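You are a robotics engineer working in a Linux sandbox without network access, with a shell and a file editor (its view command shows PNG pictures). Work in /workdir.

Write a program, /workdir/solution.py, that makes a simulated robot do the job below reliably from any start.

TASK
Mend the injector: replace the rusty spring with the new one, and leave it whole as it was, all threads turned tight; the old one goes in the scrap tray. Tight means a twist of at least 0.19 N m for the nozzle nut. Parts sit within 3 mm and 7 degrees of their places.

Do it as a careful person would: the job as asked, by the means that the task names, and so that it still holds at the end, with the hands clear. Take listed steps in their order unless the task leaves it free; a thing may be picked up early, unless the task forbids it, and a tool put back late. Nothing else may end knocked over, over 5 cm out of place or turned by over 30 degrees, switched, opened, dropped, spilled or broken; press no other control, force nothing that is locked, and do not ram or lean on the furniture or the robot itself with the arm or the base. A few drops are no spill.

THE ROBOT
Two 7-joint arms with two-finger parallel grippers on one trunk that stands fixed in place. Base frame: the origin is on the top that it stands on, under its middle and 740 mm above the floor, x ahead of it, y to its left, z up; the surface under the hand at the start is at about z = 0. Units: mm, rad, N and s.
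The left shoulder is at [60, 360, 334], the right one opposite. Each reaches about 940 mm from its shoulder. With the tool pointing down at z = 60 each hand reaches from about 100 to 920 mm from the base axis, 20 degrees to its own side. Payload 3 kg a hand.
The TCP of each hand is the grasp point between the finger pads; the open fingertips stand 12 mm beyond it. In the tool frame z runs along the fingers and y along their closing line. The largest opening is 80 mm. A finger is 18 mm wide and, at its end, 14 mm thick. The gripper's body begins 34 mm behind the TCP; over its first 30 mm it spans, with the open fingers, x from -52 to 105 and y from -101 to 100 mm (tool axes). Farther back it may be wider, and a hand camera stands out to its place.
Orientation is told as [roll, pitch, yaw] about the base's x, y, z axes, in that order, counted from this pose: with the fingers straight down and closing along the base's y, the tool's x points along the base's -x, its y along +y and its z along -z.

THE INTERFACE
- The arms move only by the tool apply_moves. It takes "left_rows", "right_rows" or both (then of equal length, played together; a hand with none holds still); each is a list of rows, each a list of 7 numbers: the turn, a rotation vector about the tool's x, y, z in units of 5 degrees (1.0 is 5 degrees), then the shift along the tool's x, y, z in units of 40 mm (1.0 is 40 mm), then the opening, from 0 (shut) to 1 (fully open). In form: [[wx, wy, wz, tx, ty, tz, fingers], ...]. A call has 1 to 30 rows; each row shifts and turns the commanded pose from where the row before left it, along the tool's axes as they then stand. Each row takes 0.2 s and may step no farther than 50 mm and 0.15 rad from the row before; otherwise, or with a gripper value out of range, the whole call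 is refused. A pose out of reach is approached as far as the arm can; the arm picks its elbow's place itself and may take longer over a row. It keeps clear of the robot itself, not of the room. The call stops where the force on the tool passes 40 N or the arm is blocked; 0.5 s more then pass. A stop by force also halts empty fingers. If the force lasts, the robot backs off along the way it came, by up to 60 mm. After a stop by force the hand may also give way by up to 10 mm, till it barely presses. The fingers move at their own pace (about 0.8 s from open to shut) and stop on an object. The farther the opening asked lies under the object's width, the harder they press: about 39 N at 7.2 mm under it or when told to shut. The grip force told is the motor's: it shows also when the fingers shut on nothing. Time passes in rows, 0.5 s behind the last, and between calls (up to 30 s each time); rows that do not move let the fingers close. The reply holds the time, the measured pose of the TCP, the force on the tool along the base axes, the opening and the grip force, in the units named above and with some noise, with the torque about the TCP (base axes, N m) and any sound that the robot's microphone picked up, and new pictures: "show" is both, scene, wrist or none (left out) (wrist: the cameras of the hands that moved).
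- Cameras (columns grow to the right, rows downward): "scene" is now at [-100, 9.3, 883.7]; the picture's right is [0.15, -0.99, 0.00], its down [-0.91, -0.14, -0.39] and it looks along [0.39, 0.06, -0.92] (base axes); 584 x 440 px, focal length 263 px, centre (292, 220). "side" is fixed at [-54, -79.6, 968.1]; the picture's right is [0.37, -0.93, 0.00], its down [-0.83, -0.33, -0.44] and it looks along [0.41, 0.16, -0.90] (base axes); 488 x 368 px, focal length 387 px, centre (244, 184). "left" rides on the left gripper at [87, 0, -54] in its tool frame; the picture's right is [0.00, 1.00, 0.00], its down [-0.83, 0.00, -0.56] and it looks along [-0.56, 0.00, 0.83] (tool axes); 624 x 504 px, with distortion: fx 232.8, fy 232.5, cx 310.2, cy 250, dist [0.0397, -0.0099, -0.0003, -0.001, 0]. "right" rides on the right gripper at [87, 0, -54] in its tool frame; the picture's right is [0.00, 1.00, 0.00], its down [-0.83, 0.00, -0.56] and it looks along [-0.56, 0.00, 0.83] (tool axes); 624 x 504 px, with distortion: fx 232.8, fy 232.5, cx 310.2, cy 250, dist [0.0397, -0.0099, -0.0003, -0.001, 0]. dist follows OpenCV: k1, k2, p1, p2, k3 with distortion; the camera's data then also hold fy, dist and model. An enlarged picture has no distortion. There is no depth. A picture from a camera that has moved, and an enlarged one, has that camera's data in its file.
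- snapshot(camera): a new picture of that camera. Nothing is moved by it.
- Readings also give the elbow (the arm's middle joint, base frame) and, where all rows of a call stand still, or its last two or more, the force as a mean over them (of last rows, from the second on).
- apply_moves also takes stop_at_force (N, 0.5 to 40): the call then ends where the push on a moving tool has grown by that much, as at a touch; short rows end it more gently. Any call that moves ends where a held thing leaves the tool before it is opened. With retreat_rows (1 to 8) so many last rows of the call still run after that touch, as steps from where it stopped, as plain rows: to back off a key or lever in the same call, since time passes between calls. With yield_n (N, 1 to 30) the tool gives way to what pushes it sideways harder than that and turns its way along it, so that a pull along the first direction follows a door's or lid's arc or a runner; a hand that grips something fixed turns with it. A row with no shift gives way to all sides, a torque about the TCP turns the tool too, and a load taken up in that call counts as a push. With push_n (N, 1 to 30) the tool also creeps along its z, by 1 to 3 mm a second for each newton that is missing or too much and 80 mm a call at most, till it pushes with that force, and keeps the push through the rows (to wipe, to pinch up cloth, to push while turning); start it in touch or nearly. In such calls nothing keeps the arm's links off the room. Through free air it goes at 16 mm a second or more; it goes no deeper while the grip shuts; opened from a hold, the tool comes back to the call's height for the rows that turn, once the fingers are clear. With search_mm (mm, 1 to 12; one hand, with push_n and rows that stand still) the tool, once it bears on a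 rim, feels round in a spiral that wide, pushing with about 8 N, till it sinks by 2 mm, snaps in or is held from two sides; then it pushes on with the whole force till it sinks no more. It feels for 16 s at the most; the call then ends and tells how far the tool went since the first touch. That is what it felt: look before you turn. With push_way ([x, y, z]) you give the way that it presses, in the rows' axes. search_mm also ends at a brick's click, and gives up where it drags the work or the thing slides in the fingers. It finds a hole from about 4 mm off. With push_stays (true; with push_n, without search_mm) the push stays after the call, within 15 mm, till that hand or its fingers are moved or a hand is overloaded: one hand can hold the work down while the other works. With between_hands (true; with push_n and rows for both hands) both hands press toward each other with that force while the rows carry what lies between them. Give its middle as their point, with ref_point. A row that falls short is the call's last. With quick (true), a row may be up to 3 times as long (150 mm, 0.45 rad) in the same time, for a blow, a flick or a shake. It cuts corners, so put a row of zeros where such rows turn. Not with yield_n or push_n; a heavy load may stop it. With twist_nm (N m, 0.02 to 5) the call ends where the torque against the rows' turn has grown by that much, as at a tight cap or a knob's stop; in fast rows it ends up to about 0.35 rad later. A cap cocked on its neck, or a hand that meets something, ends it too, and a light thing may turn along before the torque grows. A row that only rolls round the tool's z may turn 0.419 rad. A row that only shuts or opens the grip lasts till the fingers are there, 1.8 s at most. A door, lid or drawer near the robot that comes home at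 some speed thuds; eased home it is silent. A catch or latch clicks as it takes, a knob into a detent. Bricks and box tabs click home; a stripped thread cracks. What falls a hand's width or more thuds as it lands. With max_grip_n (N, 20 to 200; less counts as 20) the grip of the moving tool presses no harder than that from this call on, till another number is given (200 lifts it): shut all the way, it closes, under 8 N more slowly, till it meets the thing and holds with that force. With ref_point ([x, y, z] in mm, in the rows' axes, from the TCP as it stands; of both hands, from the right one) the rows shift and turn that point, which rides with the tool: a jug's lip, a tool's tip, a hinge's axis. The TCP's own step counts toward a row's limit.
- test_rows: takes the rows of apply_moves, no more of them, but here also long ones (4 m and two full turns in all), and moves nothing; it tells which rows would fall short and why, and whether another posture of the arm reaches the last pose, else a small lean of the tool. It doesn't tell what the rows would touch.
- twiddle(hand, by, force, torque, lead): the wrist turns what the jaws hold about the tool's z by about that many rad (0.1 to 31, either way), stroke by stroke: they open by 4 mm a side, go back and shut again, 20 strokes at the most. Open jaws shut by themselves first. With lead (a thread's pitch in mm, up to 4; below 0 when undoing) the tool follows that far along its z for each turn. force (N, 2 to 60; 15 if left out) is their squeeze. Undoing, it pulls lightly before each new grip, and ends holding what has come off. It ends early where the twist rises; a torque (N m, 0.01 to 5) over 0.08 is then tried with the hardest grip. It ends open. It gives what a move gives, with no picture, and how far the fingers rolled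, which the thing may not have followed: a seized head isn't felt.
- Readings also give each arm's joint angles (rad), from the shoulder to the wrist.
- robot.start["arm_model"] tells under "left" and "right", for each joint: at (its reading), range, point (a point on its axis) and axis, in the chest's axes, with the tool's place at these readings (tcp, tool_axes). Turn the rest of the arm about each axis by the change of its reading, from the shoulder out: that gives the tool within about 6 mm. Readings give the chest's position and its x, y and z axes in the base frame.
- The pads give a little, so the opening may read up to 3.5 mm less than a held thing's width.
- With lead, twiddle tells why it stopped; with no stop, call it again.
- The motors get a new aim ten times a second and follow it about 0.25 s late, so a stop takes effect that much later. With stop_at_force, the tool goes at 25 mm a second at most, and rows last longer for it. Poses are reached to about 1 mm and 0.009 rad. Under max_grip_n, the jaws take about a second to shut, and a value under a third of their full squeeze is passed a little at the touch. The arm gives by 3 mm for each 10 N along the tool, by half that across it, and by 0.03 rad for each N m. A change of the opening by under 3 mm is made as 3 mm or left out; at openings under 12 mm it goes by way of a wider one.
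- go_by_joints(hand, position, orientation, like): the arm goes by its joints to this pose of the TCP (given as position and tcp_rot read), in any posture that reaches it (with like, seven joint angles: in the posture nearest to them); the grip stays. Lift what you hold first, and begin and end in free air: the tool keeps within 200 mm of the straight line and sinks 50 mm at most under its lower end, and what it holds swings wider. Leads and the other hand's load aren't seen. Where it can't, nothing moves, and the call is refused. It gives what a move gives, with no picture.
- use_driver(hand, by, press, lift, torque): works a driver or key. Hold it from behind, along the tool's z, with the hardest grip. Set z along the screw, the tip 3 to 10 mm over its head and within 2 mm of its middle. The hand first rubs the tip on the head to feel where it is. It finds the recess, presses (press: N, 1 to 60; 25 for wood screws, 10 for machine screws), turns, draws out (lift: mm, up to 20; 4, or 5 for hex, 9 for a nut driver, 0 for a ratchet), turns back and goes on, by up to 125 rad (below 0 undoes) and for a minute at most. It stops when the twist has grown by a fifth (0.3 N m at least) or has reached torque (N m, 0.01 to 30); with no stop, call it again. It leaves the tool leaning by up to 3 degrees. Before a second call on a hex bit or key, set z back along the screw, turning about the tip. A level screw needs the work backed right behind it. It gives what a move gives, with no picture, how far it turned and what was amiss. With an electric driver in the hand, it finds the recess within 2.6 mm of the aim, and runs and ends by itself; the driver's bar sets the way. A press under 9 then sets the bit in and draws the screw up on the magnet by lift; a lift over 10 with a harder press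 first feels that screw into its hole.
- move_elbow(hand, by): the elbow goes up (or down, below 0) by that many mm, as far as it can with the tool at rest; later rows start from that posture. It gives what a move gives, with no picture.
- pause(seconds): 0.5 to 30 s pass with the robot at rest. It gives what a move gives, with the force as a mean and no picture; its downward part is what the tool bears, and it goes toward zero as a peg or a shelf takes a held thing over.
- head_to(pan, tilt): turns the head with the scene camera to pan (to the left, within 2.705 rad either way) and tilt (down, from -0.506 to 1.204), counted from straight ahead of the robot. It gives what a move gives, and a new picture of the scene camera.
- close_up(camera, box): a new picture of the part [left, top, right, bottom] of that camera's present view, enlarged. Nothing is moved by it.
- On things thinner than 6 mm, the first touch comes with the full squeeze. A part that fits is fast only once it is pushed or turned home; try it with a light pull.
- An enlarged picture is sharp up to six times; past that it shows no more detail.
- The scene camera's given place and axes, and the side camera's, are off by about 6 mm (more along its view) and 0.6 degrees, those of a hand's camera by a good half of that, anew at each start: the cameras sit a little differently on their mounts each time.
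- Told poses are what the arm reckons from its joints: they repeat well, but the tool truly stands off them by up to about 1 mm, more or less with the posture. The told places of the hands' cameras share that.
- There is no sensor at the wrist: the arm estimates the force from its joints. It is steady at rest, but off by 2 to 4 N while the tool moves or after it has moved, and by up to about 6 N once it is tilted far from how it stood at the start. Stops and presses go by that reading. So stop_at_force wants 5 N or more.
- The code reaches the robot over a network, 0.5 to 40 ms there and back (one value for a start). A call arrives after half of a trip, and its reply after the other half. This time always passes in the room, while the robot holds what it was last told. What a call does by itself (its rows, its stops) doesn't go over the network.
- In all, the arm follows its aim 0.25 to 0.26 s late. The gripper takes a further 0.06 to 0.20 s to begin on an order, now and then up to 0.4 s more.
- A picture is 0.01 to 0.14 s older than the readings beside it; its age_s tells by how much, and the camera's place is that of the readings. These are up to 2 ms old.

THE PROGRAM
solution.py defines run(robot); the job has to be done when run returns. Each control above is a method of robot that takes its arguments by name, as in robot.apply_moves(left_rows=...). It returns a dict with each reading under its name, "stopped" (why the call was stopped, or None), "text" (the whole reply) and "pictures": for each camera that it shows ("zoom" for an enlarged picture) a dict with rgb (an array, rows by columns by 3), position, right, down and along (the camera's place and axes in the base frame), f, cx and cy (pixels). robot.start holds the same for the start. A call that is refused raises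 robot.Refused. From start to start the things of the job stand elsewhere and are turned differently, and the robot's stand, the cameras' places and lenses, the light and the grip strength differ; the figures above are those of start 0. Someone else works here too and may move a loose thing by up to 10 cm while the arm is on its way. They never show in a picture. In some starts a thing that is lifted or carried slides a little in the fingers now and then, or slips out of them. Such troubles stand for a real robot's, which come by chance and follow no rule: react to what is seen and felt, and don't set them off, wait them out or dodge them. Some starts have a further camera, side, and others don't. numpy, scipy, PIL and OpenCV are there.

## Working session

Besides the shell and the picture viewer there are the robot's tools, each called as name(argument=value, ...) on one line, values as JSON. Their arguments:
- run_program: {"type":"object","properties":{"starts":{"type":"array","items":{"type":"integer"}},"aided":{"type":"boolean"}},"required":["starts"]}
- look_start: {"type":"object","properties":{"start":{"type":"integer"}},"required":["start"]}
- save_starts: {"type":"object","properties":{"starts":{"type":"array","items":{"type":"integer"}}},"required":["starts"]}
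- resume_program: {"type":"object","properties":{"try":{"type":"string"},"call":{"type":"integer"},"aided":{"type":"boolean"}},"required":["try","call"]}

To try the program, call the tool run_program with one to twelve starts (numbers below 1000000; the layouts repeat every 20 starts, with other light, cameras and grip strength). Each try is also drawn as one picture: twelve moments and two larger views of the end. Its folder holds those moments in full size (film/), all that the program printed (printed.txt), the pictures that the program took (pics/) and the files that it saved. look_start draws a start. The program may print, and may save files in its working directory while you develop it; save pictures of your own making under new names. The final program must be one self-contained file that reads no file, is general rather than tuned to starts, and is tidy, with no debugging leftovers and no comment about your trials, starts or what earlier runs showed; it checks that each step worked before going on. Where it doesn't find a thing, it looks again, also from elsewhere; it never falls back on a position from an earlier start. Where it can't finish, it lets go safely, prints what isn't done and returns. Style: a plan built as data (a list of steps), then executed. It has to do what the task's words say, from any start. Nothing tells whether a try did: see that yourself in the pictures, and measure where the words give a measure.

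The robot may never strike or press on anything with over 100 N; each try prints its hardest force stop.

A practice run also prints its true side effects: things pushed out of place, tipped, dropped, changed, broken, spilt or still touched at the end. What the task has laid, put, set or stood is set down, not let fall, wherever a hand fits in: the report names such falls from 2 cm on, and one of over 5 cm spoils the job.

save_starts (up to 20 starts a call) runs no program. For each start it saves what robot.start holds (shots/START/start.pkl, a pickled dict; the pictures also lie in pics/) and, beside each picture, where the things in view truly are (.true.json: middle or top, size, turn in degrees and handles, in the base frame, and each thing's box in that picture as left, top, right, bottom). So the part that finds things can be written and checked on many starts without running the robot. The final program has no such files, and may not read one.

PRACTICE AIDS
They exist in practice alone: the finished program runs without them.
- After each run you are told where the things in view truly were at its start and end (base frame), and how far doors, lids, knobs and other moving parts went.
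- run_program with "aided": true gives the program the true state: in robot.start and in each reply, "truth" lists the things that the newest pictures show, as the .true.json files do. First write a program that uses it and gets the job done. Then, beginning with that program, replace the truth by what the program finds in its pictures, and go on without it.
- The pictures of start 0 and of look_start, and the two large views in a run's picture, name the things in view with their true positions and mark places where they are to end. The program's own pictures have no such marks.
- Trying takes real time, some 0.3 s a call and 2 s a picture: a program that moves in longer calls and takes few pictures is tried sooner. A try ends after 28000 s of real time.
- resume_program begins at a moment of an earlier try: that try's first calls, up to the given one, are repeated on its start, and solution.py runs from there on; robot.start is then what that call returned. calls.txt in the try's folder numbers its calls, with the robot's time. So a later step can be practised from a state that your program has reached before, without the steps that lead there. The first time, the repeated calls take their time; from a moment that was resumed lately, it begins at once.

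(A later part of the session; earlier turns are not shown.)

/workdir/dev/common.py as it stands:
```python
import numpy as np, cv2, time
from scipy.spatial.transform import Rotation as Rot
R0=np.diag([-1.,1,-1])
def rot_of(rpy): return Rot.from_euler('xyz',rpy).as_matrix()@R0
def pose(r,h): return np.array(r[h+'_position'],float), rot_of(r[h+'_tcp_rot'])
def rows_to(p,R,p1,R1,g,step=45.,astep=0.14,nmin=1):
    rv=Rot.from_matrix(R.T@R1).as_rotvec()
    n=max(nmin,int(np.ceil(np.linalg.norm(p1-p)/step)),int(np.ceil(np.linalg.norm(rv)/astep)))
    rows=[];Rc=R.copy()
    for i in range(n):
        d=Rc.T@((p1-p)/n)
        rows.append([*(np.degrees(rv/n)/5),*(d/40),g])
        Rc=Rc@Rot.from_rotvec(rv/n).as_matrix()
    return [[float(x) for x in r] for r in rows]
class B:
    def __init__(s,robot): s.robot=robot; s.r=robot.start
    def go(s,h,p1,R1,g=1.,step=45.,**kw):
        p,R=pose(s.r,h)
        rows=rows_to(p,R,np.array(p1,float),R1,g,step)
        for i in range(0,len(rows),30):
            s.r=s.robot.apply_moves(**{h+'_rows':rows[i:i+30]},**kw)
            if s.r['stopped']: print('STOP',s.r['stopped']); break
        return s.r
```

```bash
cd /workdir; cat > dev/mont.py <<'EOF'
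import sys
from PIL import Image, ImageDraw
def mont(fs,cols,out,scale=1.0):
    ims=[Image.open(f).convert('RGB') for f in fs]
    ims=[m.resize((int(m.width*scale),int(m.height*scale)),Image.LANCZOS) for m in ims]
    w=max(m.width for m in ims);h=max(m.height for m in ims)
    rows=(len(ims)+cols-1)//cols
    W=Image.new('RGB',(w*cols,h*rows))
    for i,m in enumerate(ims):
        ImageDraw.Draw(m).text((3,3),'/'.join(fs[i].split('/')[-3:]).replace('/pics',''),fill=(255,0,255))
        W.paste(m,((i%cols)*w,(i//cols)*h))
    W.save(out)
if __name__=='__main__':
    mont(sys.argv[4:],int(sys.argv[2]),sys.argv[1],float(sys.argv[3]))
EOF
cd runs/002_start0/pics; python3 /workdir/dev/mont.py /tmp/m.png 2 1.6 002_zoom.png 003_zoom.png 004_zoom.png 005_zoom.png; python3 /workdir/dev/mont.py /tmp/m2.png 2 1.2 001_zoom.png 006_zoom.png 008_left.png 009_zoom.png
```

```text
(no output)
```

View /tmp/m.png

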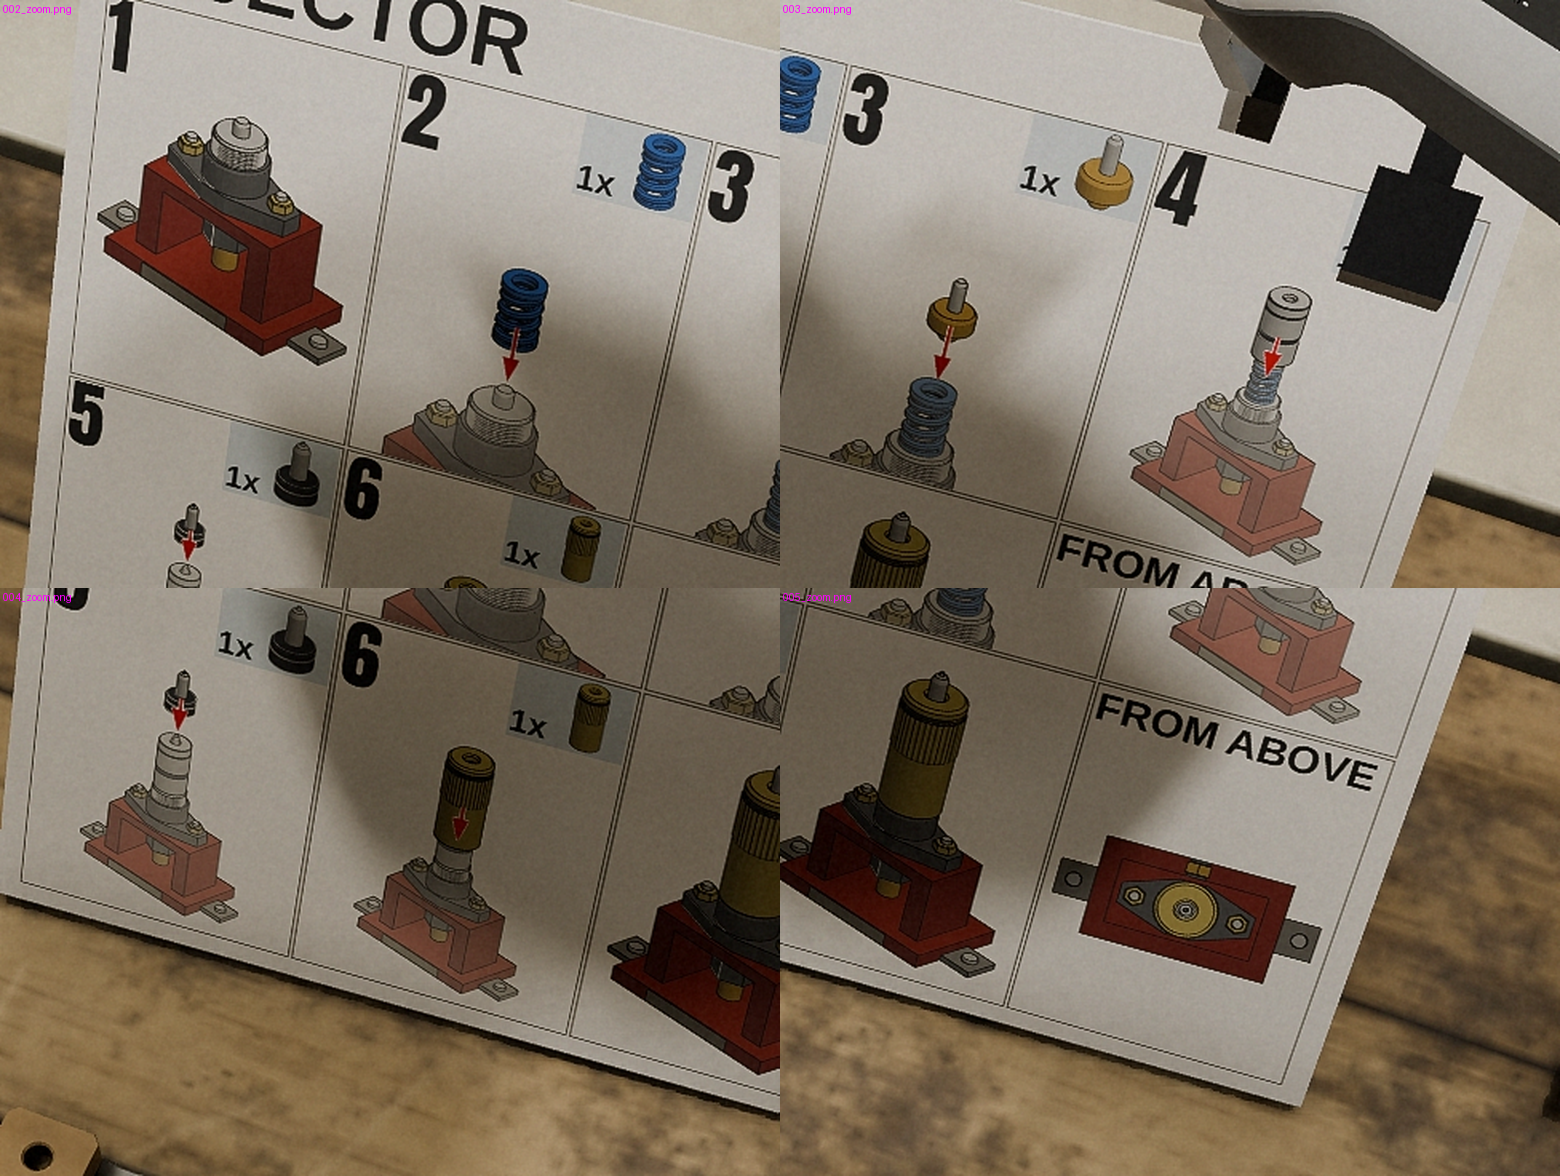

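View /tmp/m2.png

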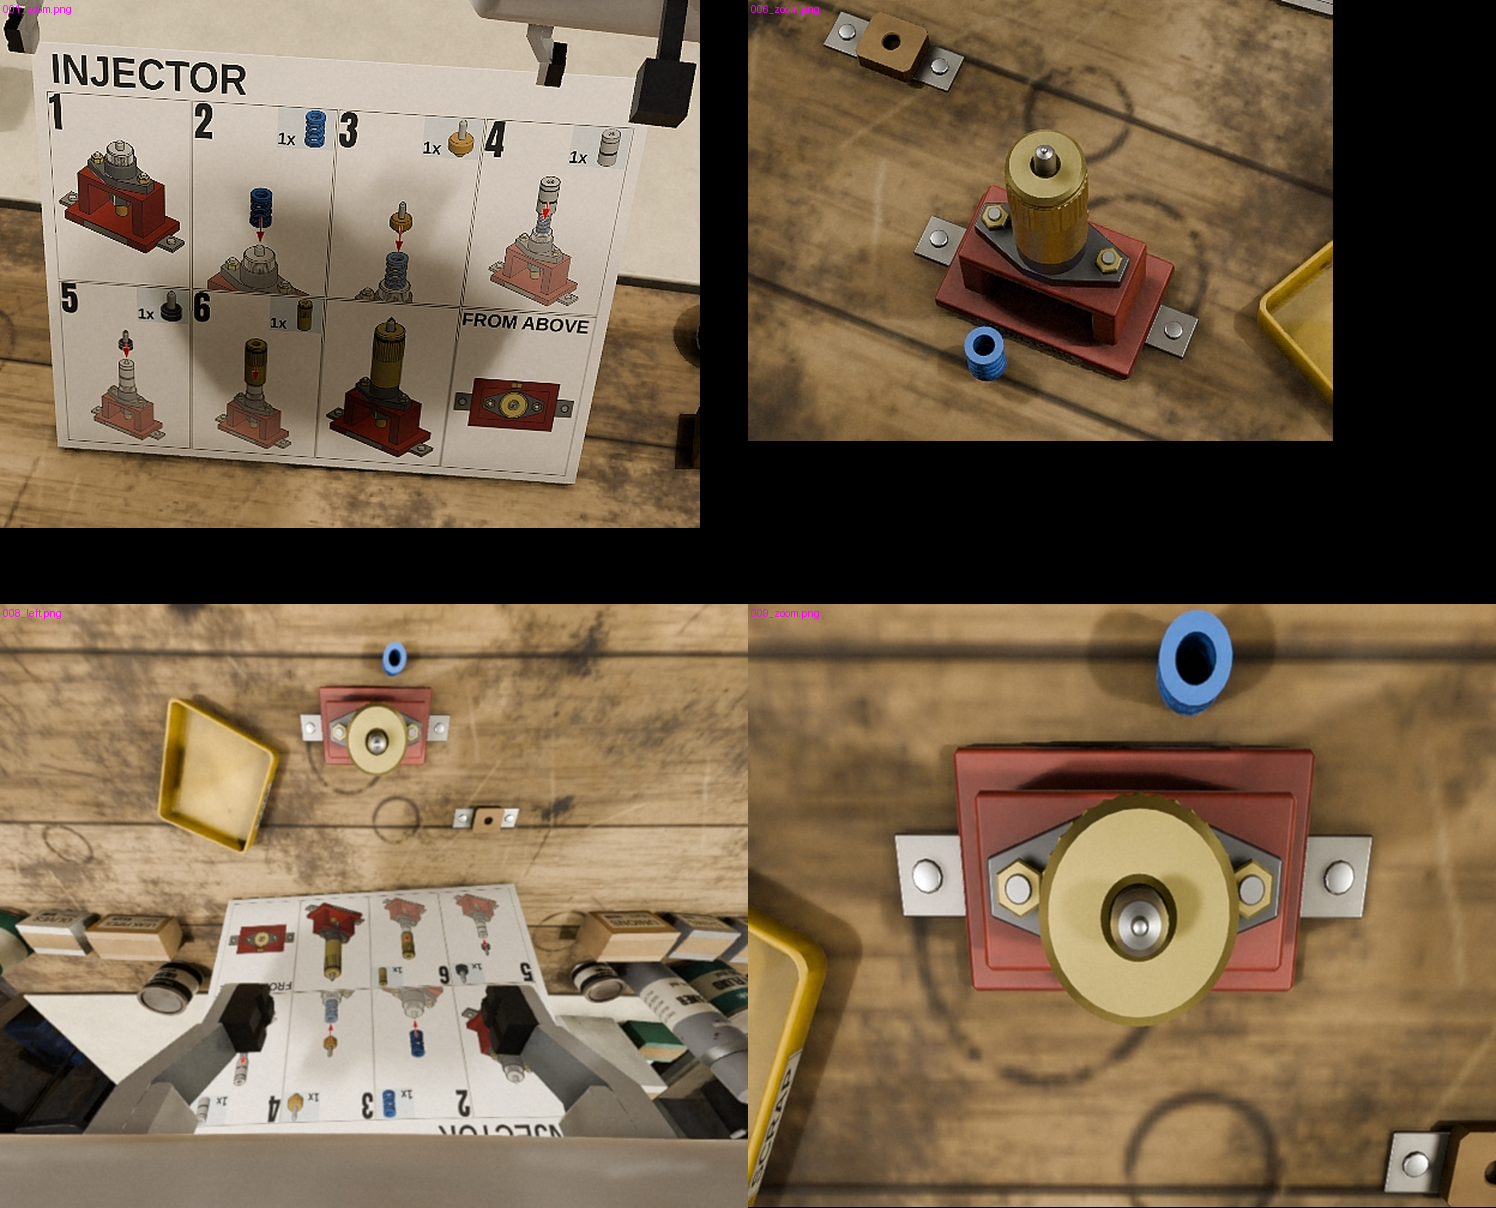

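```bash
cd /workdir; cat >> dev/common.py <<'EOF'
def Rz(deg): return Rot.from_euler('z',deg,degrees=True).as_matrix()@R0
def proj(pic,P):
    d=np.asarray(P,float)-pic['position']
    x=d@pic['right']/(d@pic['along']); y=d@pic['down']/(d@pic['along'])
    if pic.get('dist') is not None:
        k1,k2,p1,p2,k3=pic['dist']; r2=x*x+y*y; k=1+k1*r2+k2*r2*r2
        x,y=x*k+2*p1*x*y+p2*(r2+2*x*x), y*k+p1*(r2+2*y*y)+2*p2*x*y
    return np.array([pic['cx']+pic['f']*x,pic['cy']+pic.get('fy',pic['f'])*y])
def campic(r,h):
    p,R=pose(r,h)
    return dict(position=p+R@[87,0,-54],right=R@[0,1,0],down=R@[-.8268,0,-.5626],along=R@[-.5626,0,.8268],f=232.8,fy=232.5,cx=310.2,cy=250,dist=[0.0397,-0.0099,-0.0003,-0.001,0])
def zoom(b,h,P,half=52):
    u,v=proj(campic(b.r,h),P); hw=half; hh=half*504/624
    u=np.clip(u,hw,624-hw); v=np.clip(v,hh,504-hh)
    return b.robot.close_up(camera=h,box=[int(u-hw),int(v-hh),int(u+hw),int(v+hh)])
def brief(r,h):
    print('  ',r['time'],r[h+'_position'],r[h+'_tcp_rot'],'F',r[h+'_ft_force'],'M',r[h+'_moment'],'gap',r[h+'_finger_gap'],r[h+'_grasp_force'],r['stopped'])
    known=('time','left_','right_','chest','head pan')
    for l in r['text'].split('\n'):
        if not l.startswith(known) and 'joints allow' not in l: print('     |',l)
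def tr(r):
    for t in r.get('truth') or []:
        if t['name'] not in ('carton','leaflet','scrap tray') and 'tin' not in t['name'] and 'can' not in t['name']: print('     T',t)
EOF
cat dev/common.py > solution.py; cat >> solution.py <<'EOF'
def run(robot):
    b=B(robot); h='left'
    r=b.go(h,[400,301,366],R0)
    r=b.go(h,[255,80,260],R0,show='wrist'); brief(r,h)
    zoom(b,h,[255,80,150],80)
    r=b.go(h,[255,80,200],R0,show='wrist'); brief(r,h)
    r=b.go(h,[255,80,155],R0,g=.7,step=10,show='wrist'); brief(r,h)
    r=b.r=robot.apply_moves(left_rows=[[0,0,0,0,0,0,0]],max_grip_n=20,show='wrist'); brief(r,h)
    zoom(b,h,[255,80,150],100)
    r=b.r=robot.twiddle(hand=h,by=-25,force=30,lead=-2); brief(r,h);print(r['text'])
    r=robot.snapshot(camera=h); tr(r)
EOF
```

```text
(no output)
```

run_program(starts=[0], aided=true)

```text
start 0: the program ran to its end; ended at 78 s after 9 calls; force stops 0; side effects: none; picture: runs/003_start0/film.png
truly, at the start (base frame, mm): new spring middle [203.0, 97.0, 15.0], turned -98.0 degrees; nozzle nut middle [255.0, 80.0, 126.0], turned -90.0 degrees; scrap tray top [311.0, -98.0, 4.0], turned 152.0 degrees; leaflet middle [555.0, 79.0, 133.0], turned -86.0 degrees; carton middle [521.0, 456.0, 28.0], turned -88.0 degrees; carton middle [532.0, -281.0, 23.0], turned -93.0 degrees; grease tin middle [640.0, -268.0, 30.0], turned -89.0 degrees; cleaner spray can middle [623.0, 555.0, 100.0], turned -94.0 degrees; lapping tin middle [628.0, 467.0, 23.0], turned -91.0 degrees; scrap tray middle [311.0, -98.0, 14.0], turned 152.0 degrees; carton middle [525.0, 559.0, 23.0], turned -95.0 degrees; carton middle [525.0, -390.0, 20.0], turned -95.0 degrees
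truly, at the end (base frame, mm): new spring middle [203.0, 97.0, 15.0], turned -98.0 degrees; nozzle middle [255.0, 80.0, 164.0], turned -90.0 degrees; nozzle nut middle [255.0, 80.0, 129.0], turned 3.0 degrees; scrap tray top [311.0, -98.0, 4.0], turned 152.0 degrees; scrap tray middle [311.0, -98.0, 14.0], turned 152.0 degrees; leaflet middle [555.0, 79.0, 133.0], turned -86.0 degrees; carton middle [532.0, -281.0, 23.0], turned -93.0 degrees; grease tin middle [640.0, -268.0, 30.0], turned -89.0 degrees; carton middle [525.0, -390.0, 20.0], turned -95.0 degrees
   2.9 [254.3, 79.8, 260.5] [0.003, -0.002, 0.002] F [0.6, -1.0, 0.6] M [0.16, 0.13, -0.09] gap 80.0 0.0 None
   3.8 [254.6, 79.0, 199.6] [-0.002, 0.008, -0.002] F [0.1, -0.2, 0.8] M [0.04, -0.06, 0.17] gap 80.0 0.1 None
   5.3 [254.7, 79.8, 155.9] [0.0, 0.002, -0.002] F [-1.7, -0.1, 1.3] M [-0.06, -0.19, 0.13] gap 56.0 0.1 None
   7.0 [254.6, 79.9, 156.1] [0.0, 0.0, -0.002] F [-1.5, -0.5, 1.0] M [-0.01, -0.17, 0.12] gap 37.2 18.8 None
   78.5 [255.1, 79.6, 160.1] [-0.002, -0.003, 1.602] F [-0.1, 0.0, -0.3] M [0.06, -0.14, 0.0] gap 57.2 0.1 None
     | fingers rolled: -14.155
     | strokes: 7
time: 78.5
left_position: [255.1, 79.6, 160.1]
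left_tcp_rot: [-0.002, -0.003, 1.602]
left_ft_force: [-0.1, 0.0, -0.3]
left_mean force: [-0.04, -0.1, -0.34]
left_moment: [0.06, -0.14, 0.0]
left_finger_gap: 57.2
left_grasp_force: 0.1
left_joint angles: [0.056, -0.475, 1.063, 2.861, 0.709, 0.658, 2.073]
left_elbow: [-53.0, 293.8, 633.1]
right_position: [522.8, -92.6, 355.1]
right_tcp_rot: [0.0, 0.0, 0.0]
right_ft_force: [1.1, 0.0, -0.4]
right_mean force: [1.05, 0.02, -0.4]
right_moment: [-0.08, 0.02, -0.04]
right_finger_gap: 80.0
right_grasp_force: 0.0
right_joint angles: [0.443, -0.056, 0.08, 2.075, 0.005, 1.122, 0.52]
right_elbow: [115.1, -326.0, 654.1]
chest position: [0.1, -0.0, 334.1]
chest axes: [[1.0, 0.0, 0.0], [0.0, 1.0, 0.0], [0.0, 0.0, 1.0]]
head pan, tilt: [0.154, 1.168]
fingers rolled: -14.155
strokes: 7
     T {'name': 'new spring', 'centre': [203.0, 97.0, 15.0], 'size': [20.0, 19.0, 30.0], 'yaw': -98.0, 'tilt': 0, 'foot_top_z': [0.0, 30.0]}
     T {'name': 'nozzle', 'centre': [255.0, 80.0, 164.0], 'size': [26.0, 26.0, 39.0], 'yaw': -90.0, 'tilt': 0, 'foot_top_z': [144.0, 183.0]}
     T {'name': 'nozzle nut', 'centre': [255.0, 80.0, 129.0], 'size': [37.0, 37.0, 81.0], 'yaw': 3.0, 'tilt': 0, 'foot_top_z': [88.0, 169.0]}
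```

```bash
cd /workdir/runs/003_start0/pics; ls; python3 /workdir/dev/mont.py /tmp/m.png 3 1.0 002_left.png 003_zoom.png 005_left.png 006_left.png 007_zoom.png 009_left.png
```

```text
000_left.json
000_left.png
000_right.json
000_right.png
000_scene.json
000_scene.png
000_side.json
000_side.png
002_left.json
002_left.png
003_zoom.json
003_zoom.png
004_left.json
004_left.png
005_left.json
005_left.png
007_left.json
007_left.png
008_zoom.json
008_zoom.png
011_left.json
011_left.pngTraceback (most recent call last):
  File "/workdir/dev/mont.py", line 14, in <module>
    mont(sys.argv[4:],int(sys.argv[2]),sys.argv[1],float(sys.argv[3]))
    ~~~~^^^^^^^^^^^^^^^^^^^^^^^^^^^^^^^^^^^^^^^^^^^^^^^^^^^^^^^^^^^^^^
  File "/workdir/dev/mont.py", line 4, in mont
    ims=[Image.open(f).convert('RGB') for f in fs]
         ~~~~~~~~~~^^^
    fp = builtins.open(filename, "rb")
FileNotFoundError: [Errno 2] No such file or directory: '006_left.png'
```

View /tmp/m.png

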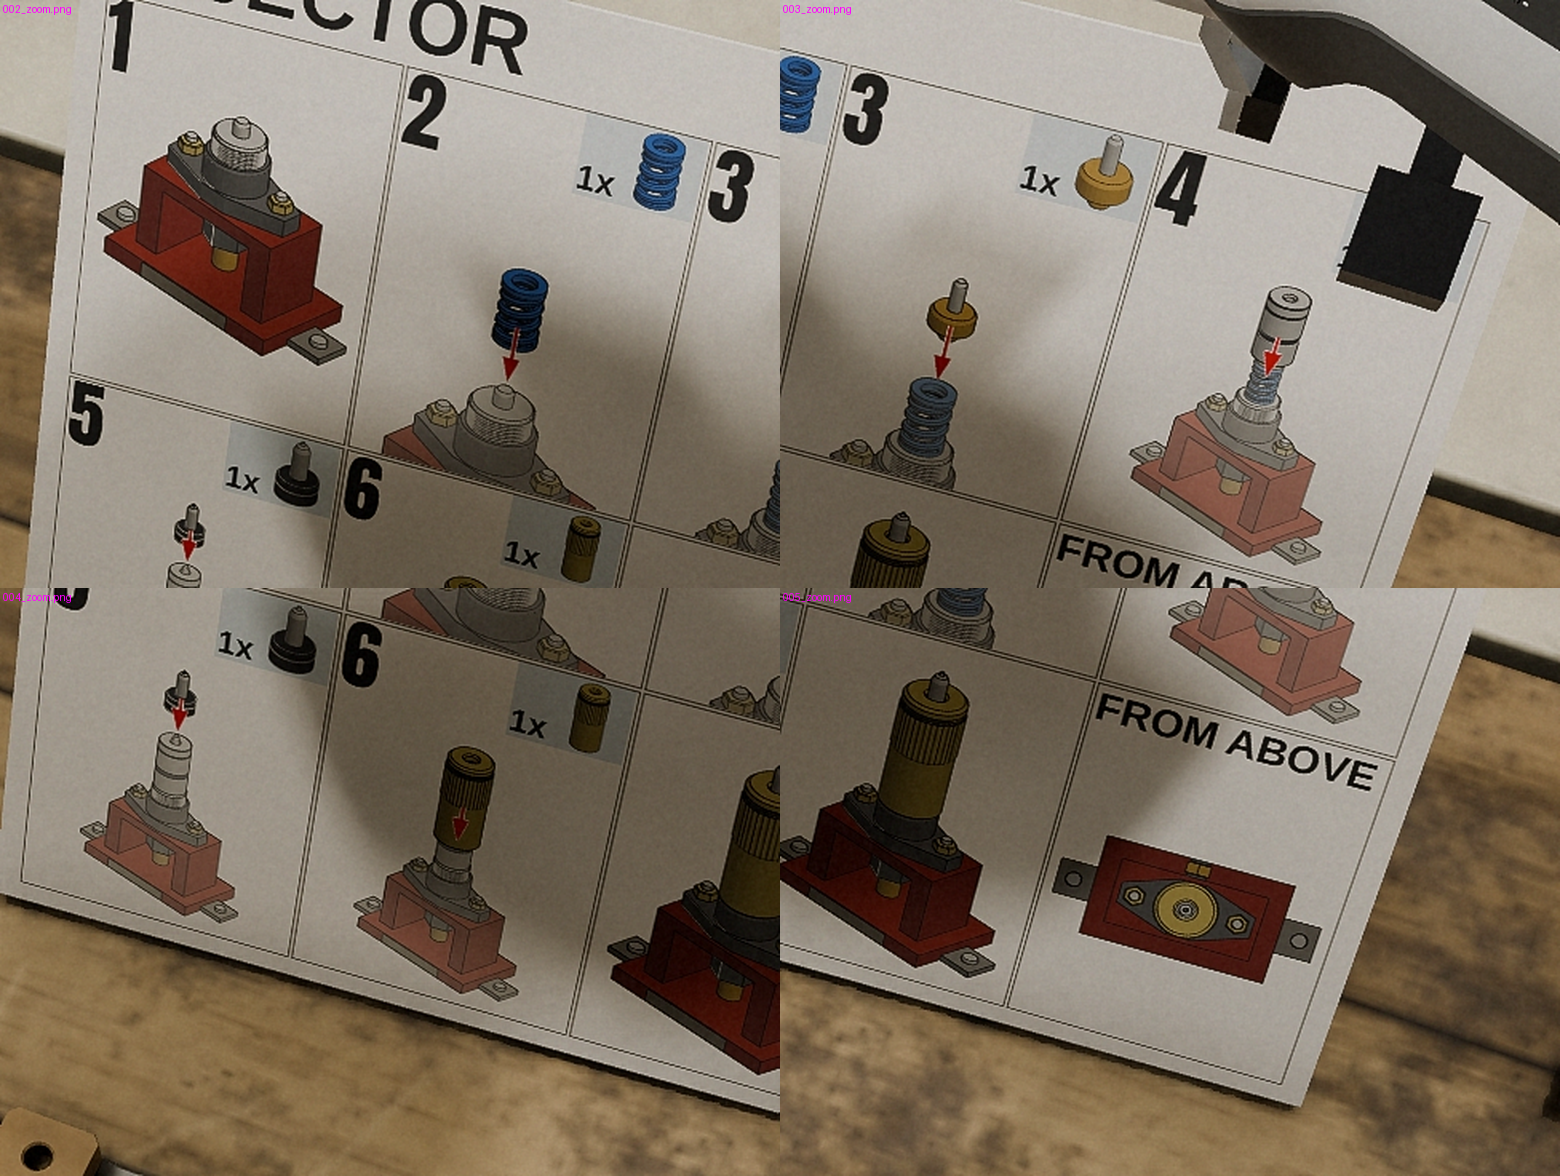

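View /workdir/runs/003_start0/film.png

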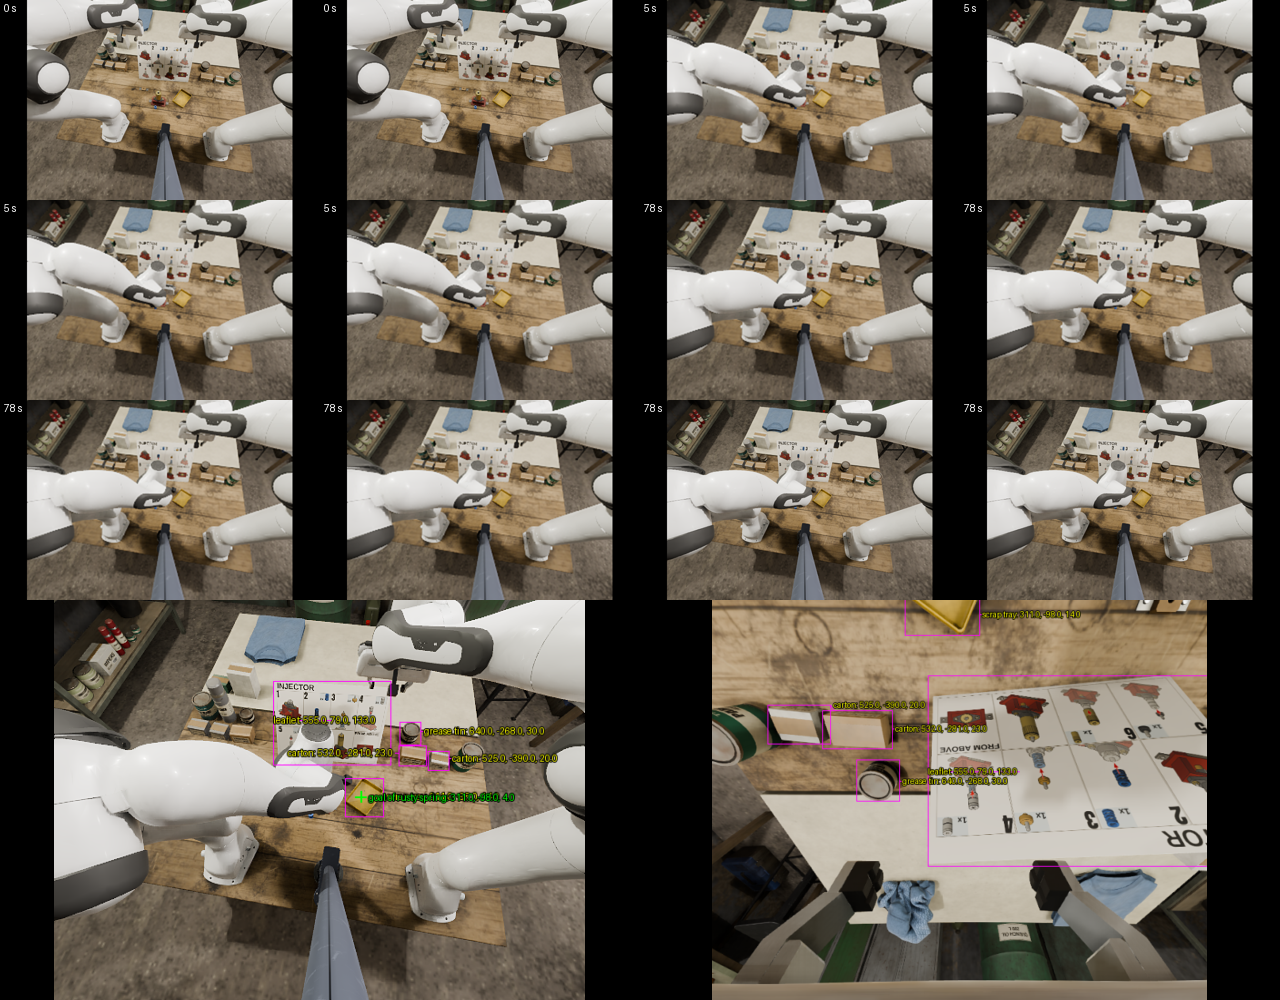

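```bash
cd /workdir; cat runs/003_start0/calls.txt; cd runs/003_start0/pics; python3 /workdir/dev/mont.py /tmp/m.png 2 0.9 002_left.png 003_zoom.png 007_left.png 008_zoom.png; cd /workdir
cat dev/common.py > solution.py; cat >> solution.py <<'EOF'
def run(robot):
    b=B(robot); h='left'
    for i in range(3):
        r=b.r=robot.twiddle(hand=h,by=-25,force=30,lead=-1.5); brief(r,h)
        tr(robot.snapshot(camera=h))
        if r[h+'_finger_gap']<42: break
EOF
```

```text
1 1.0 s apply_moves
2 2.9 s apply_moves
3 2.9 s close_up
4 3.8 s apply_moves
5 5.3 s apply_moves
6 7.0 s apply_moves
7 7.1 s close_up
8 78.5 s twiddle
9 78.5 s snapshot
```

View /tmp/m.png

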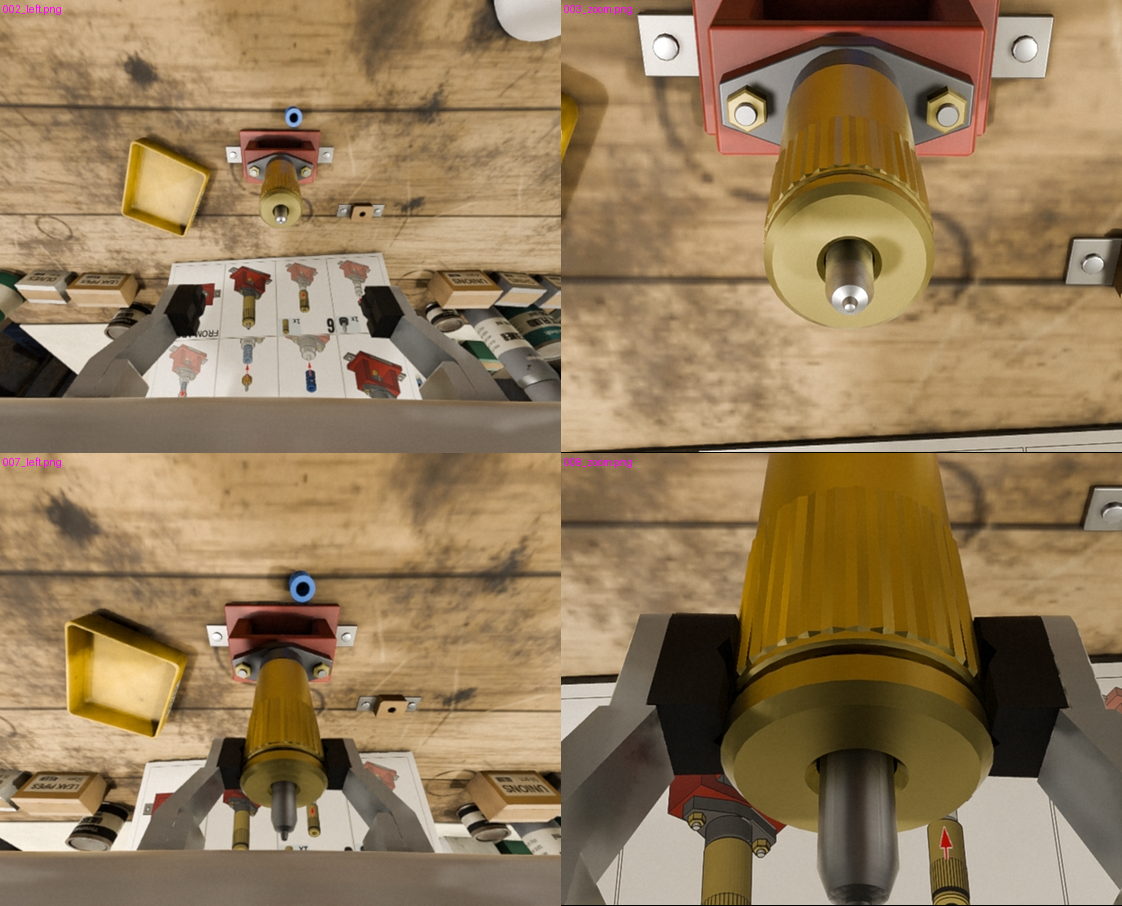

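resume_program(try="003_start0", call=8, aided=true)

```text
start 0: the program ran to its end; ended at 216 s after 4 calls; force stops 0; side effects: inj nut is still touched; picture: runs/004_start0/film.png
truly, at the start (base frame, mm): new spring middle [203.0, 97.0, 15.0], turned -98.0 degrees; nozzle nut middle [255.0, 80.0, 126.0], turned -90.0 degrees; scrap tray top [311.0, -98.0, 4.0], turned 152.0 degrees; leaflet middle [555.0, 79.0, 133.0], turned -86.0 degrees; carton middle [521.0, 456.0, 28.0], turned -88.0 degrees; carton middle [532.0, -281.0, 23.0], turned -93.0 degrees; grease tin middle [640.0, -268.0, 30.0], turned -89.0 degrees; cleaner spray can middle [623.0, 555.0, 100.0], turned -94.0 degrees; lapping tin middle [628.0, 467.0, 23.0], turned -91.0 degrees; scrap tray middle [311.0, -98.0, 14.0], turned 152.0 degrees; carton middle [525.0, 559.0, 23.0], turned -95.0 degrees; carton middle [525.0, -390.0, 20.0], turned -95.0 degrees
truly, at the end (base frame, mm): new spring middle [203.0, 97.0, 15.0], turned -98.0 degrees; nozzle middle [256.0, 81.0, 164.0], turned -89.0 degrees; nozzle nut middle [255.0, 81.0, 136.0], turned 174.0 degrees; scrap tray top [311.0, -98.0, 4.0], turned 152.0 degrees; scrap tray middle [311.0, -98.0, 14.0], turned 152.0 degrees; leaflet middle [555.0, 79.0, 133.0], turned -86.0 degrees; carton middle [532.0, -281.0, 23.0], turned -93.0 degrees; grease tin middle [640.0, -268.0, 30.0], turned -89.0 degrees; carton middle [525.0, -390.0, 20.0], turned -95.0 degrees
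   153.5 [254.7, 80.2, 163.7] [0.002, 0.009, 1.429] F [0.3, -1.5, 1.0] M [0.29, -0.09, 0.14] gap 57.2 0.0 None
     | fingers rolled: -15.533
     | strokes: 6
     T {'name': 'new spring', 'centre': [203.0, 97.0, 15.0], 'size': [20.0, 19.0, 30.0], 'yaw': -98.0, 'tilt': 0, 'foot_top_z': [0.0, 30.0]}
     T {'name': 'nozzle', 'centre': [255.0, 80.0, 164.0], 'size': [26.0, 26.0, 39.0], 'yaw': -90.0, 'tilt': 0, 'foot_top_z': [144.0, 183.0]}
     T {'name': 'nozzle nut', 'centre': [255.0, 80.0, 132.0], 'size': [37.0, 37.0, 81.0], 'yaw': 173.0, 'tilt': 0, 'foot_top_z': [91.0, 172.0]}
   216.2 [255.5, 81.3, 170.8] [0.003, 0.007, 1.434] F [0.8, -0.9, -3.2] M [0.09, 0.04, 0.06] gap 37.0 27.2 it has come off its thread and is still held
     | fingers rolled: -12.566
     | strokes: 5
     | stopped: it has come off its thread and is still held
     T {'name': 'new spring', 'centre': [203.0, 97.0, 15.0], 'size': [20.0, 19.0, 30.0], 'yaw': -98.0, 'tilt': 0, 'foot_top_z': [0.0, 30.0]}
     T {'name': 'nozzle', 'centre': [256.0, 81.0, 164.0], 'size': [26.0, 26.0, 39.0], 'yaw': -89.0, 'tilt': 0, 'foot_top_z': [144.0, 184.0]}
     T {'name': 'nozzle nut', 'centre': [255.0, 81.0, 136.0], 'size': [37.0, 37.0, 81.0], 'yaw': 174.0, 'tilt': 1, 'foot_top_z': [96.0, 177.0]}
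```

```bash
cd /workdir; cat dev/common.py > solution.py; cat >> solution.py <<'EOF'
def run(robot):
    b=B(robot); h='left'
    r=b.r=robot.pause(seconds=.5)
    p,R=pose(r,h)
    r=b.go(h,[255,80,225],Rz(82),g=0,step=5); brief(r,h)
    r=b.go(h,[255,80,285],Rz(82),g=0,step=10,show='wrist'); brief(r,h); tr(r)
    r=b.go(h,[200,200,285],Rz(0),g=0,step=20); brief(r,h)
    r=b.go(h,[200,200,85],Rz(0),g=0,step=20); brief(r,h)
    r=b.go(h,[200,200,65],Rz(0),g=0,step=2,stop_at_force=6); brief(r,h)
    r=b.r=robot.apply_moves(left_rows=[[0,0,0,0,0,0,.8]]); brief(r,h)
    r=b.go(h,[200,200,250],Rz(0),g=.8,step=30,show='wrist'); tr(r)
    r=b.go(h,[255,80,230],Rz(0),g=1,step=30,show='wrist'); tr(r)
    zoom(b,h,[255,80,140],80)
    Rt=Rot.from_euler('y',-35,degrees=True).as_matrix()@R0
    r=b.go(h,[235,80,230],Rt,g=1,step=30,show='wrist'); brief(r,h)
    zoom(b,h,[255,80,140],80)
    r=b.go(h,[255,80,230],Rz(0),g=1,step=30)
    r=b.go(h,[255,80,160],Rz(0),g=.6,step=10,show='wrist')
    zoom(b,h,[255,80,150],80)
EOF
```

```text
(no output)
```

resume_program(try="004_start0", call=12, aided=true)

```text
start 0: the program ran to its end; ended at 239 s after 18 calls; force stops 0; side effects: none; picture: runs/005_start0/film.png
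truly, at the start (base frame, mm): new spring middle [203.0, 97.0, 15.0], turned -98.0 degrees; nozzle nut middle [255.0, 80.0, 126.0], turned -90.0 degrees; scrap tray top [311.0, -98.0, 4.0], turned 152.0 degrees; leaflet middle [555.0, 79.0, 133.0], turned -86.0 degrees; carton middle [521.0, 456.0, 28.0], turned -88.0 degrees; carton middle [532.0, -281.0, 23.0], turned -93.0 degrees; grease tin middle [640.0, -268.0, 30.0], turned -89.0 degrees; cleaner spray can middle [623.0, 555.0, 100.0], turned -94.0 degrees; lapping tin middle [628.0, 467.0, 23.0], turned -91.0 degrees; scrap tray middle [311.0, -98.0, 14.0], turned 152.0 degrees; carton middle [525.0, 559.0, 23.0], turned -95.0 degrees; carton middle [525.0, -390.0, 20.0], turned -95.0 degrees
truly, at the end (base frame, mm): new spring middle [203.0, 97.0, 15.0], turned -98.0 degrees; spring cage middle [255.0, 80.0, 120.0], turned -90.0 degrees; nozzle middle [256.0, 81.0, 164.0], turned -89.0 degrees; nozzle nut middle [144.0, 228.0, 19.0], turned 42.0 degrees; scrap tray top [311.0, -98.0, 4.0], turned 152.0 degrees; scrap tray middle [311.0, -98.0, 14.0], turned 152.0 degrees; leaflet middle [555.0, 79.0, 133.0], turned -86.0 degrees; carton middle [532.0, -281.0, 23.0], turned -93.0 degrees; grease tin middle [640.0, -268.0, 30.0], turned -89.0 degrees; carton middle [525.0, -390.0, 20.0], turned -95.0 degrees
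98.0, 'tilt': 0, 'foot_top_z': [0.0, 30.0]}
     T {'name': 'spring cage', 'centre': [255.0, 80.0, 120.0], 'size': [28.0, 28.0, 48.0], 'yaw': -90.0, 'tilt': 0, 'foot_top_z': [96.0, 144.0]}
     T {'name': 'nozzle', 'centre': [256.0, 81.0, 164.0], 'size': [26.0, 26.0, 39.0], 'yaw': -89.0, 'tilt': 0, 'foot_top_z': [144.0, 183.0]}
     T {'name': 'nozzle nut', 'centre': [255.0, 80.0, 251.0], 'size': [37.0, 37.0, 81.0], 'yaw': 173.0, 'tilt': 1, 'foot_top_z': [210.0, 291.0]}
   224.3 [199.2, 200.2, 283.8] [0.0, -0.002, 0.002] F [0.2, 0.1, -2.8] M [-0.04, -0.09, 0.07] gap 37.1 20.0 None
   225.2 [200.8, 198.2, 255.7] [0.002, 0.006, 0.0] F [0.3, 0.4, -2.7] M [-0.18, 0.0, 0.08] gap 37.1 19.8 None
     | left hand out of reach, approached as far as the arm can: row 2 (row 2: joint 2, 4 at its end (1 is at the shoulder); short by 11.0 mm and 0.0 rad)
   230.5 [205.0, 193.1, 236.4] [0.01, 0.019, 0.0] F [-0.3, 0.8, -0.8] M [-0.05, 0.12, 0.23] gap 37.1 19.5 None
     | left hand out of reach, approached as far as the arm can: row 4 (row 4: joint 2, 4 at its end (1 is at the shoulder); short by 4.0 mm and 0.0 rad)
   231.6 [205.0, 193.0, 236.4] [0.019, 0.021, 0.0] F [-0.2, 0.4, 1.2] M [0.03, 0.17, 0.22] gap 64.1 0.2 None
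     | heard: thud
     T {'name': 'new spring', 'centre': [203.0, 97.0, 15.0], 'size': [20.0, 19.0, 30.0], 'yaw': -98.0, 'tilt': 0, 'foot_top_z': [0.0, 30.0]}
     T {'name': 'spring cage', 'centre': [255.0, 80.0, 120.0], 'size': [28.0, 28.0, 48.0], 'yaw': -90.0, 'tilt': 0, 'foot_top_z': [96.0, 144.0]}
     T {'name': 'nozzle', 'centre': [256.0, 81.0, 164.0], 'size': [26.0, 26.0, 39.0], 'yaw': -89.0, 'tilt': 0, 'foot_top_z': [144.0, 183.0]}
     T {'name': 'nozzle nut', 'centre': [144.0, 228.0, 19.0], 'size': [37.0, 37.0, 81.0], 'yaw': 42.0, 'tilt': 90, 'foot_top_z': [-3.0, 40.0]}
     T {'name': 'new spring', 'centre': [203.0, 97.0, 15.0], 'size': [20.0, 19.0, 30.0], 'yaw': -98.0, 'tilt': 0, 'foot_top_z': [0.0, 30.0]}
     T {'name': 'spring cage', 'centre': [255.0, 80.0, 120.0], 'size': [28.0, 28.0, 48.0], 'yaw': -90.0, 'tilt': 0, 'foot_top_z': [96.0, 144.0]}
     T {'name': 'nozzle', 'centre': [256.0, 81.0, 164.0], 'size': [26.0, 26.0, 39.0], 'yaw': -89.0, 'tilt': 0, 'foot_top_z': [144.0, 183.0]}
     T {'name': 'nozzle nut', 'centre': [144.0, 228.0, 19.0], 'size': [37.0, 37.0, 81.0], 'yaw': 42.0, 'tilt': 90, 'foot_top_z': [-3.0, 40.0]}
   235.3 [234.8, 80.4, 230.6] [-0.007, -0.616, 0.011] F [1.1, -1.0, -1.5] M [0.05, -0.07, 0.14] gap 80.0 0.0 None
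```

```bash
cd /workdir; ls runs; cat runs/005_start0/calls.txt | tail -20; ls runs/005_start0/pics/*.png; cd runs/005_start0/pics; python3 /workdir/dev/mont.py /tmp/m.png 3 1.0 $(ls *_zoom.png | tail -3)
```

```text
002_start0
003_start0
004_start0
005_start0
11 216.2 s twiddle
12 216.2 s snapshot
13 217.2 s pause
14 219.9 s apply_moves
15 221.6 s apply_moves
16 224.3 s apply_moves
17 225.2 s apply_moves
18 226.6 s apply_moves
19 227.8 s apply_moves
20 229.2 s apply_moves
21 230.5 s apply_moves
22 231.6 s apply_moves
23 232.3 s apply_moves
24 233.8 s apply_moves
25 233.8 s close_up
26 235.3 s apply_moves
27 235.3 s close_up
28 236.8 s apply_moves
29 238.7 s apply_moves
30 238.8 s close_up
runs/005_start0/pics/018_left.png
runs/005_start0/pics/021_left.png
runs/005_start0/pics/030_left.png
runs/005_start0/pics/031_left.png
runs/005_start0/pics/032_zoom.png
runs/005_start0/pics/033_left.png
runs/005_start0/pics/034_zoom.png
runs/005_start0/pics/036_left.png
runs/005_start0/pics/037_zoom.png
```

View /tmp/m.png

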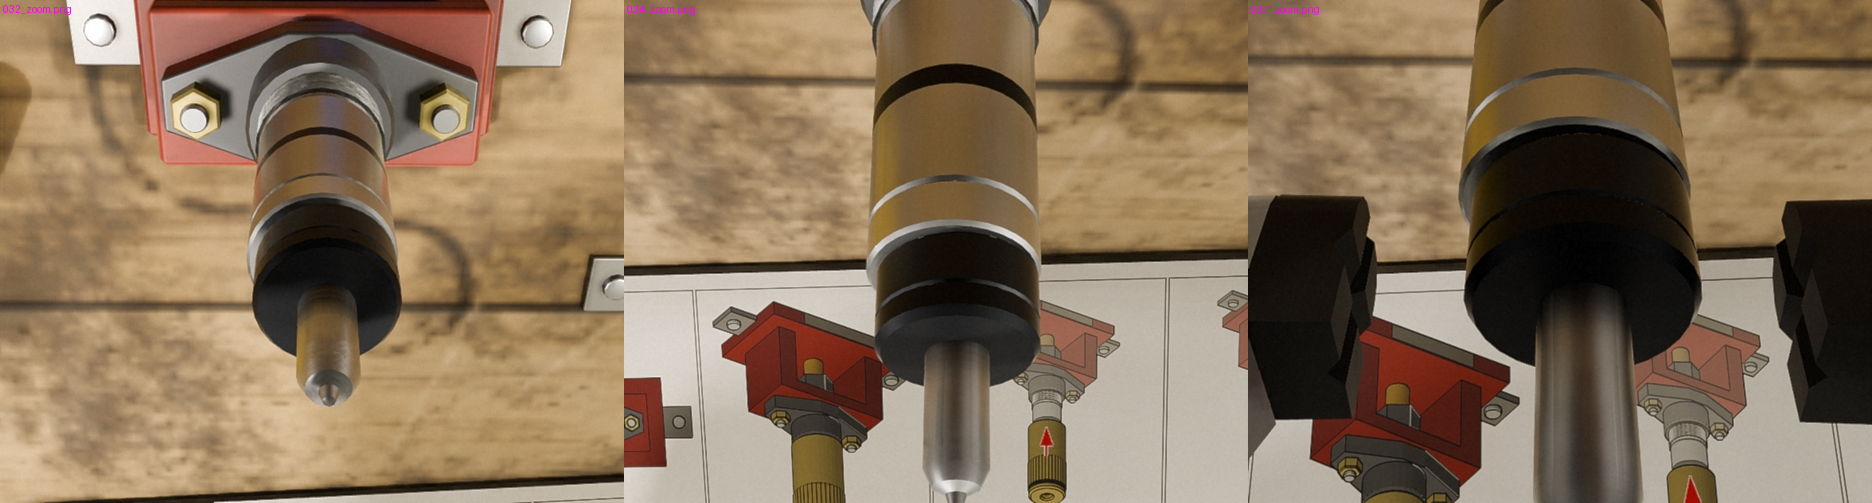

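```bash
cd /workdir; cat >> dev/common.py <<'EOF'
def tr(r):
    for t in r.get('truth') or []:
        if t['name'] not in ('carton','leaflet','scrap tray') and 'tin' not in t['name'] and 'can' not in t['name']: print('     T',t['name'],t.get('centre'),t['size'],t['yaw'],t.get('tilt'),t.get('foot_top_z'))
def settle(b,h,p1,R1,g,n=2):
    for i in range(n):
        p,R=pose(b.r,h)
        if np.linalg.norm(p-p1)<.25: break
        b.go(h,p1,R1,g)
    return b.r
EOF
cat dev/common.py > solution.py; cat >> solution.py <<'EOF'
def run(robot):
    b=B(robot); h='left'
    def park(x,y,z):
        r=b.go(h,[x,y,290],R0,g=0,step=25)
        r=b.go(h,[x,y,z+8],R0,g=0,step=25); brief(r,h)
        assert abs(r[h+'_position'][2]-z-8)<4
        r=b.go(h,[x,y,z-6],R0,g=0,step=1,stop_at_force=6); brief(r,h)
        r=b.r=robot.apply_moves(left_rows=[[0,0,0,0,0,0,.7]])
        r=b.go(h,[x,y,z+70],R0,g=.7,step=30,show='wrist'); zoom(b,h,[x,y,z/2],70)
        r=b.go(h,[x,y,250],R0,g=.7,step=30)
    def take(z,g):
        r=b.go(h,[255,80,230],R0,g=g,step=30)
        r=b.go(h,[255,80,z+50],R0,g=g,step=20,show='wrist'); zoom(b,h,[255,80,z-5],60); 
        r=b.go(h,[255,80,z],R0,g=g,step=8); settle(b,h,np.array([255,80,z]),R0,g); zoom(b,h,[255,80,z-5],80)
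        r=b.r=robot.apply_moves(left_rows=[[0,0,0,0,0,0,0]],max_grip_n=20); brief(r,h)
        r=b.go(h,[255,80,z+60],R0,g=0,step=4,show='wrist'); brief(r,h); tr(r); zoom(b,h,[255,80,z+50],80)
        r=b.go(h,[255,80,250],R0,g=0,step=20)
    park(385,10,75)
    take(156,.6); park(365,100,13)
    take(136,.6); park(340,300,40)
    r=b.go(h,[255,80,230],R0,g=.6,step=30)
    r=b.go(h,[255,80,180],R0,g=.6,step=20,show='wrist'); zoom(b,h,[255,80,125],60); tr(r)
    Rt=Rot.from_euler('y',-35,degrees=True).as_matrix()@R0
    r=b.go(h,[225,80,180],Rt,g=1,step=30)
    zoom(b,h,[255,80,120],70)
EOF
```

```text
(no output)
```

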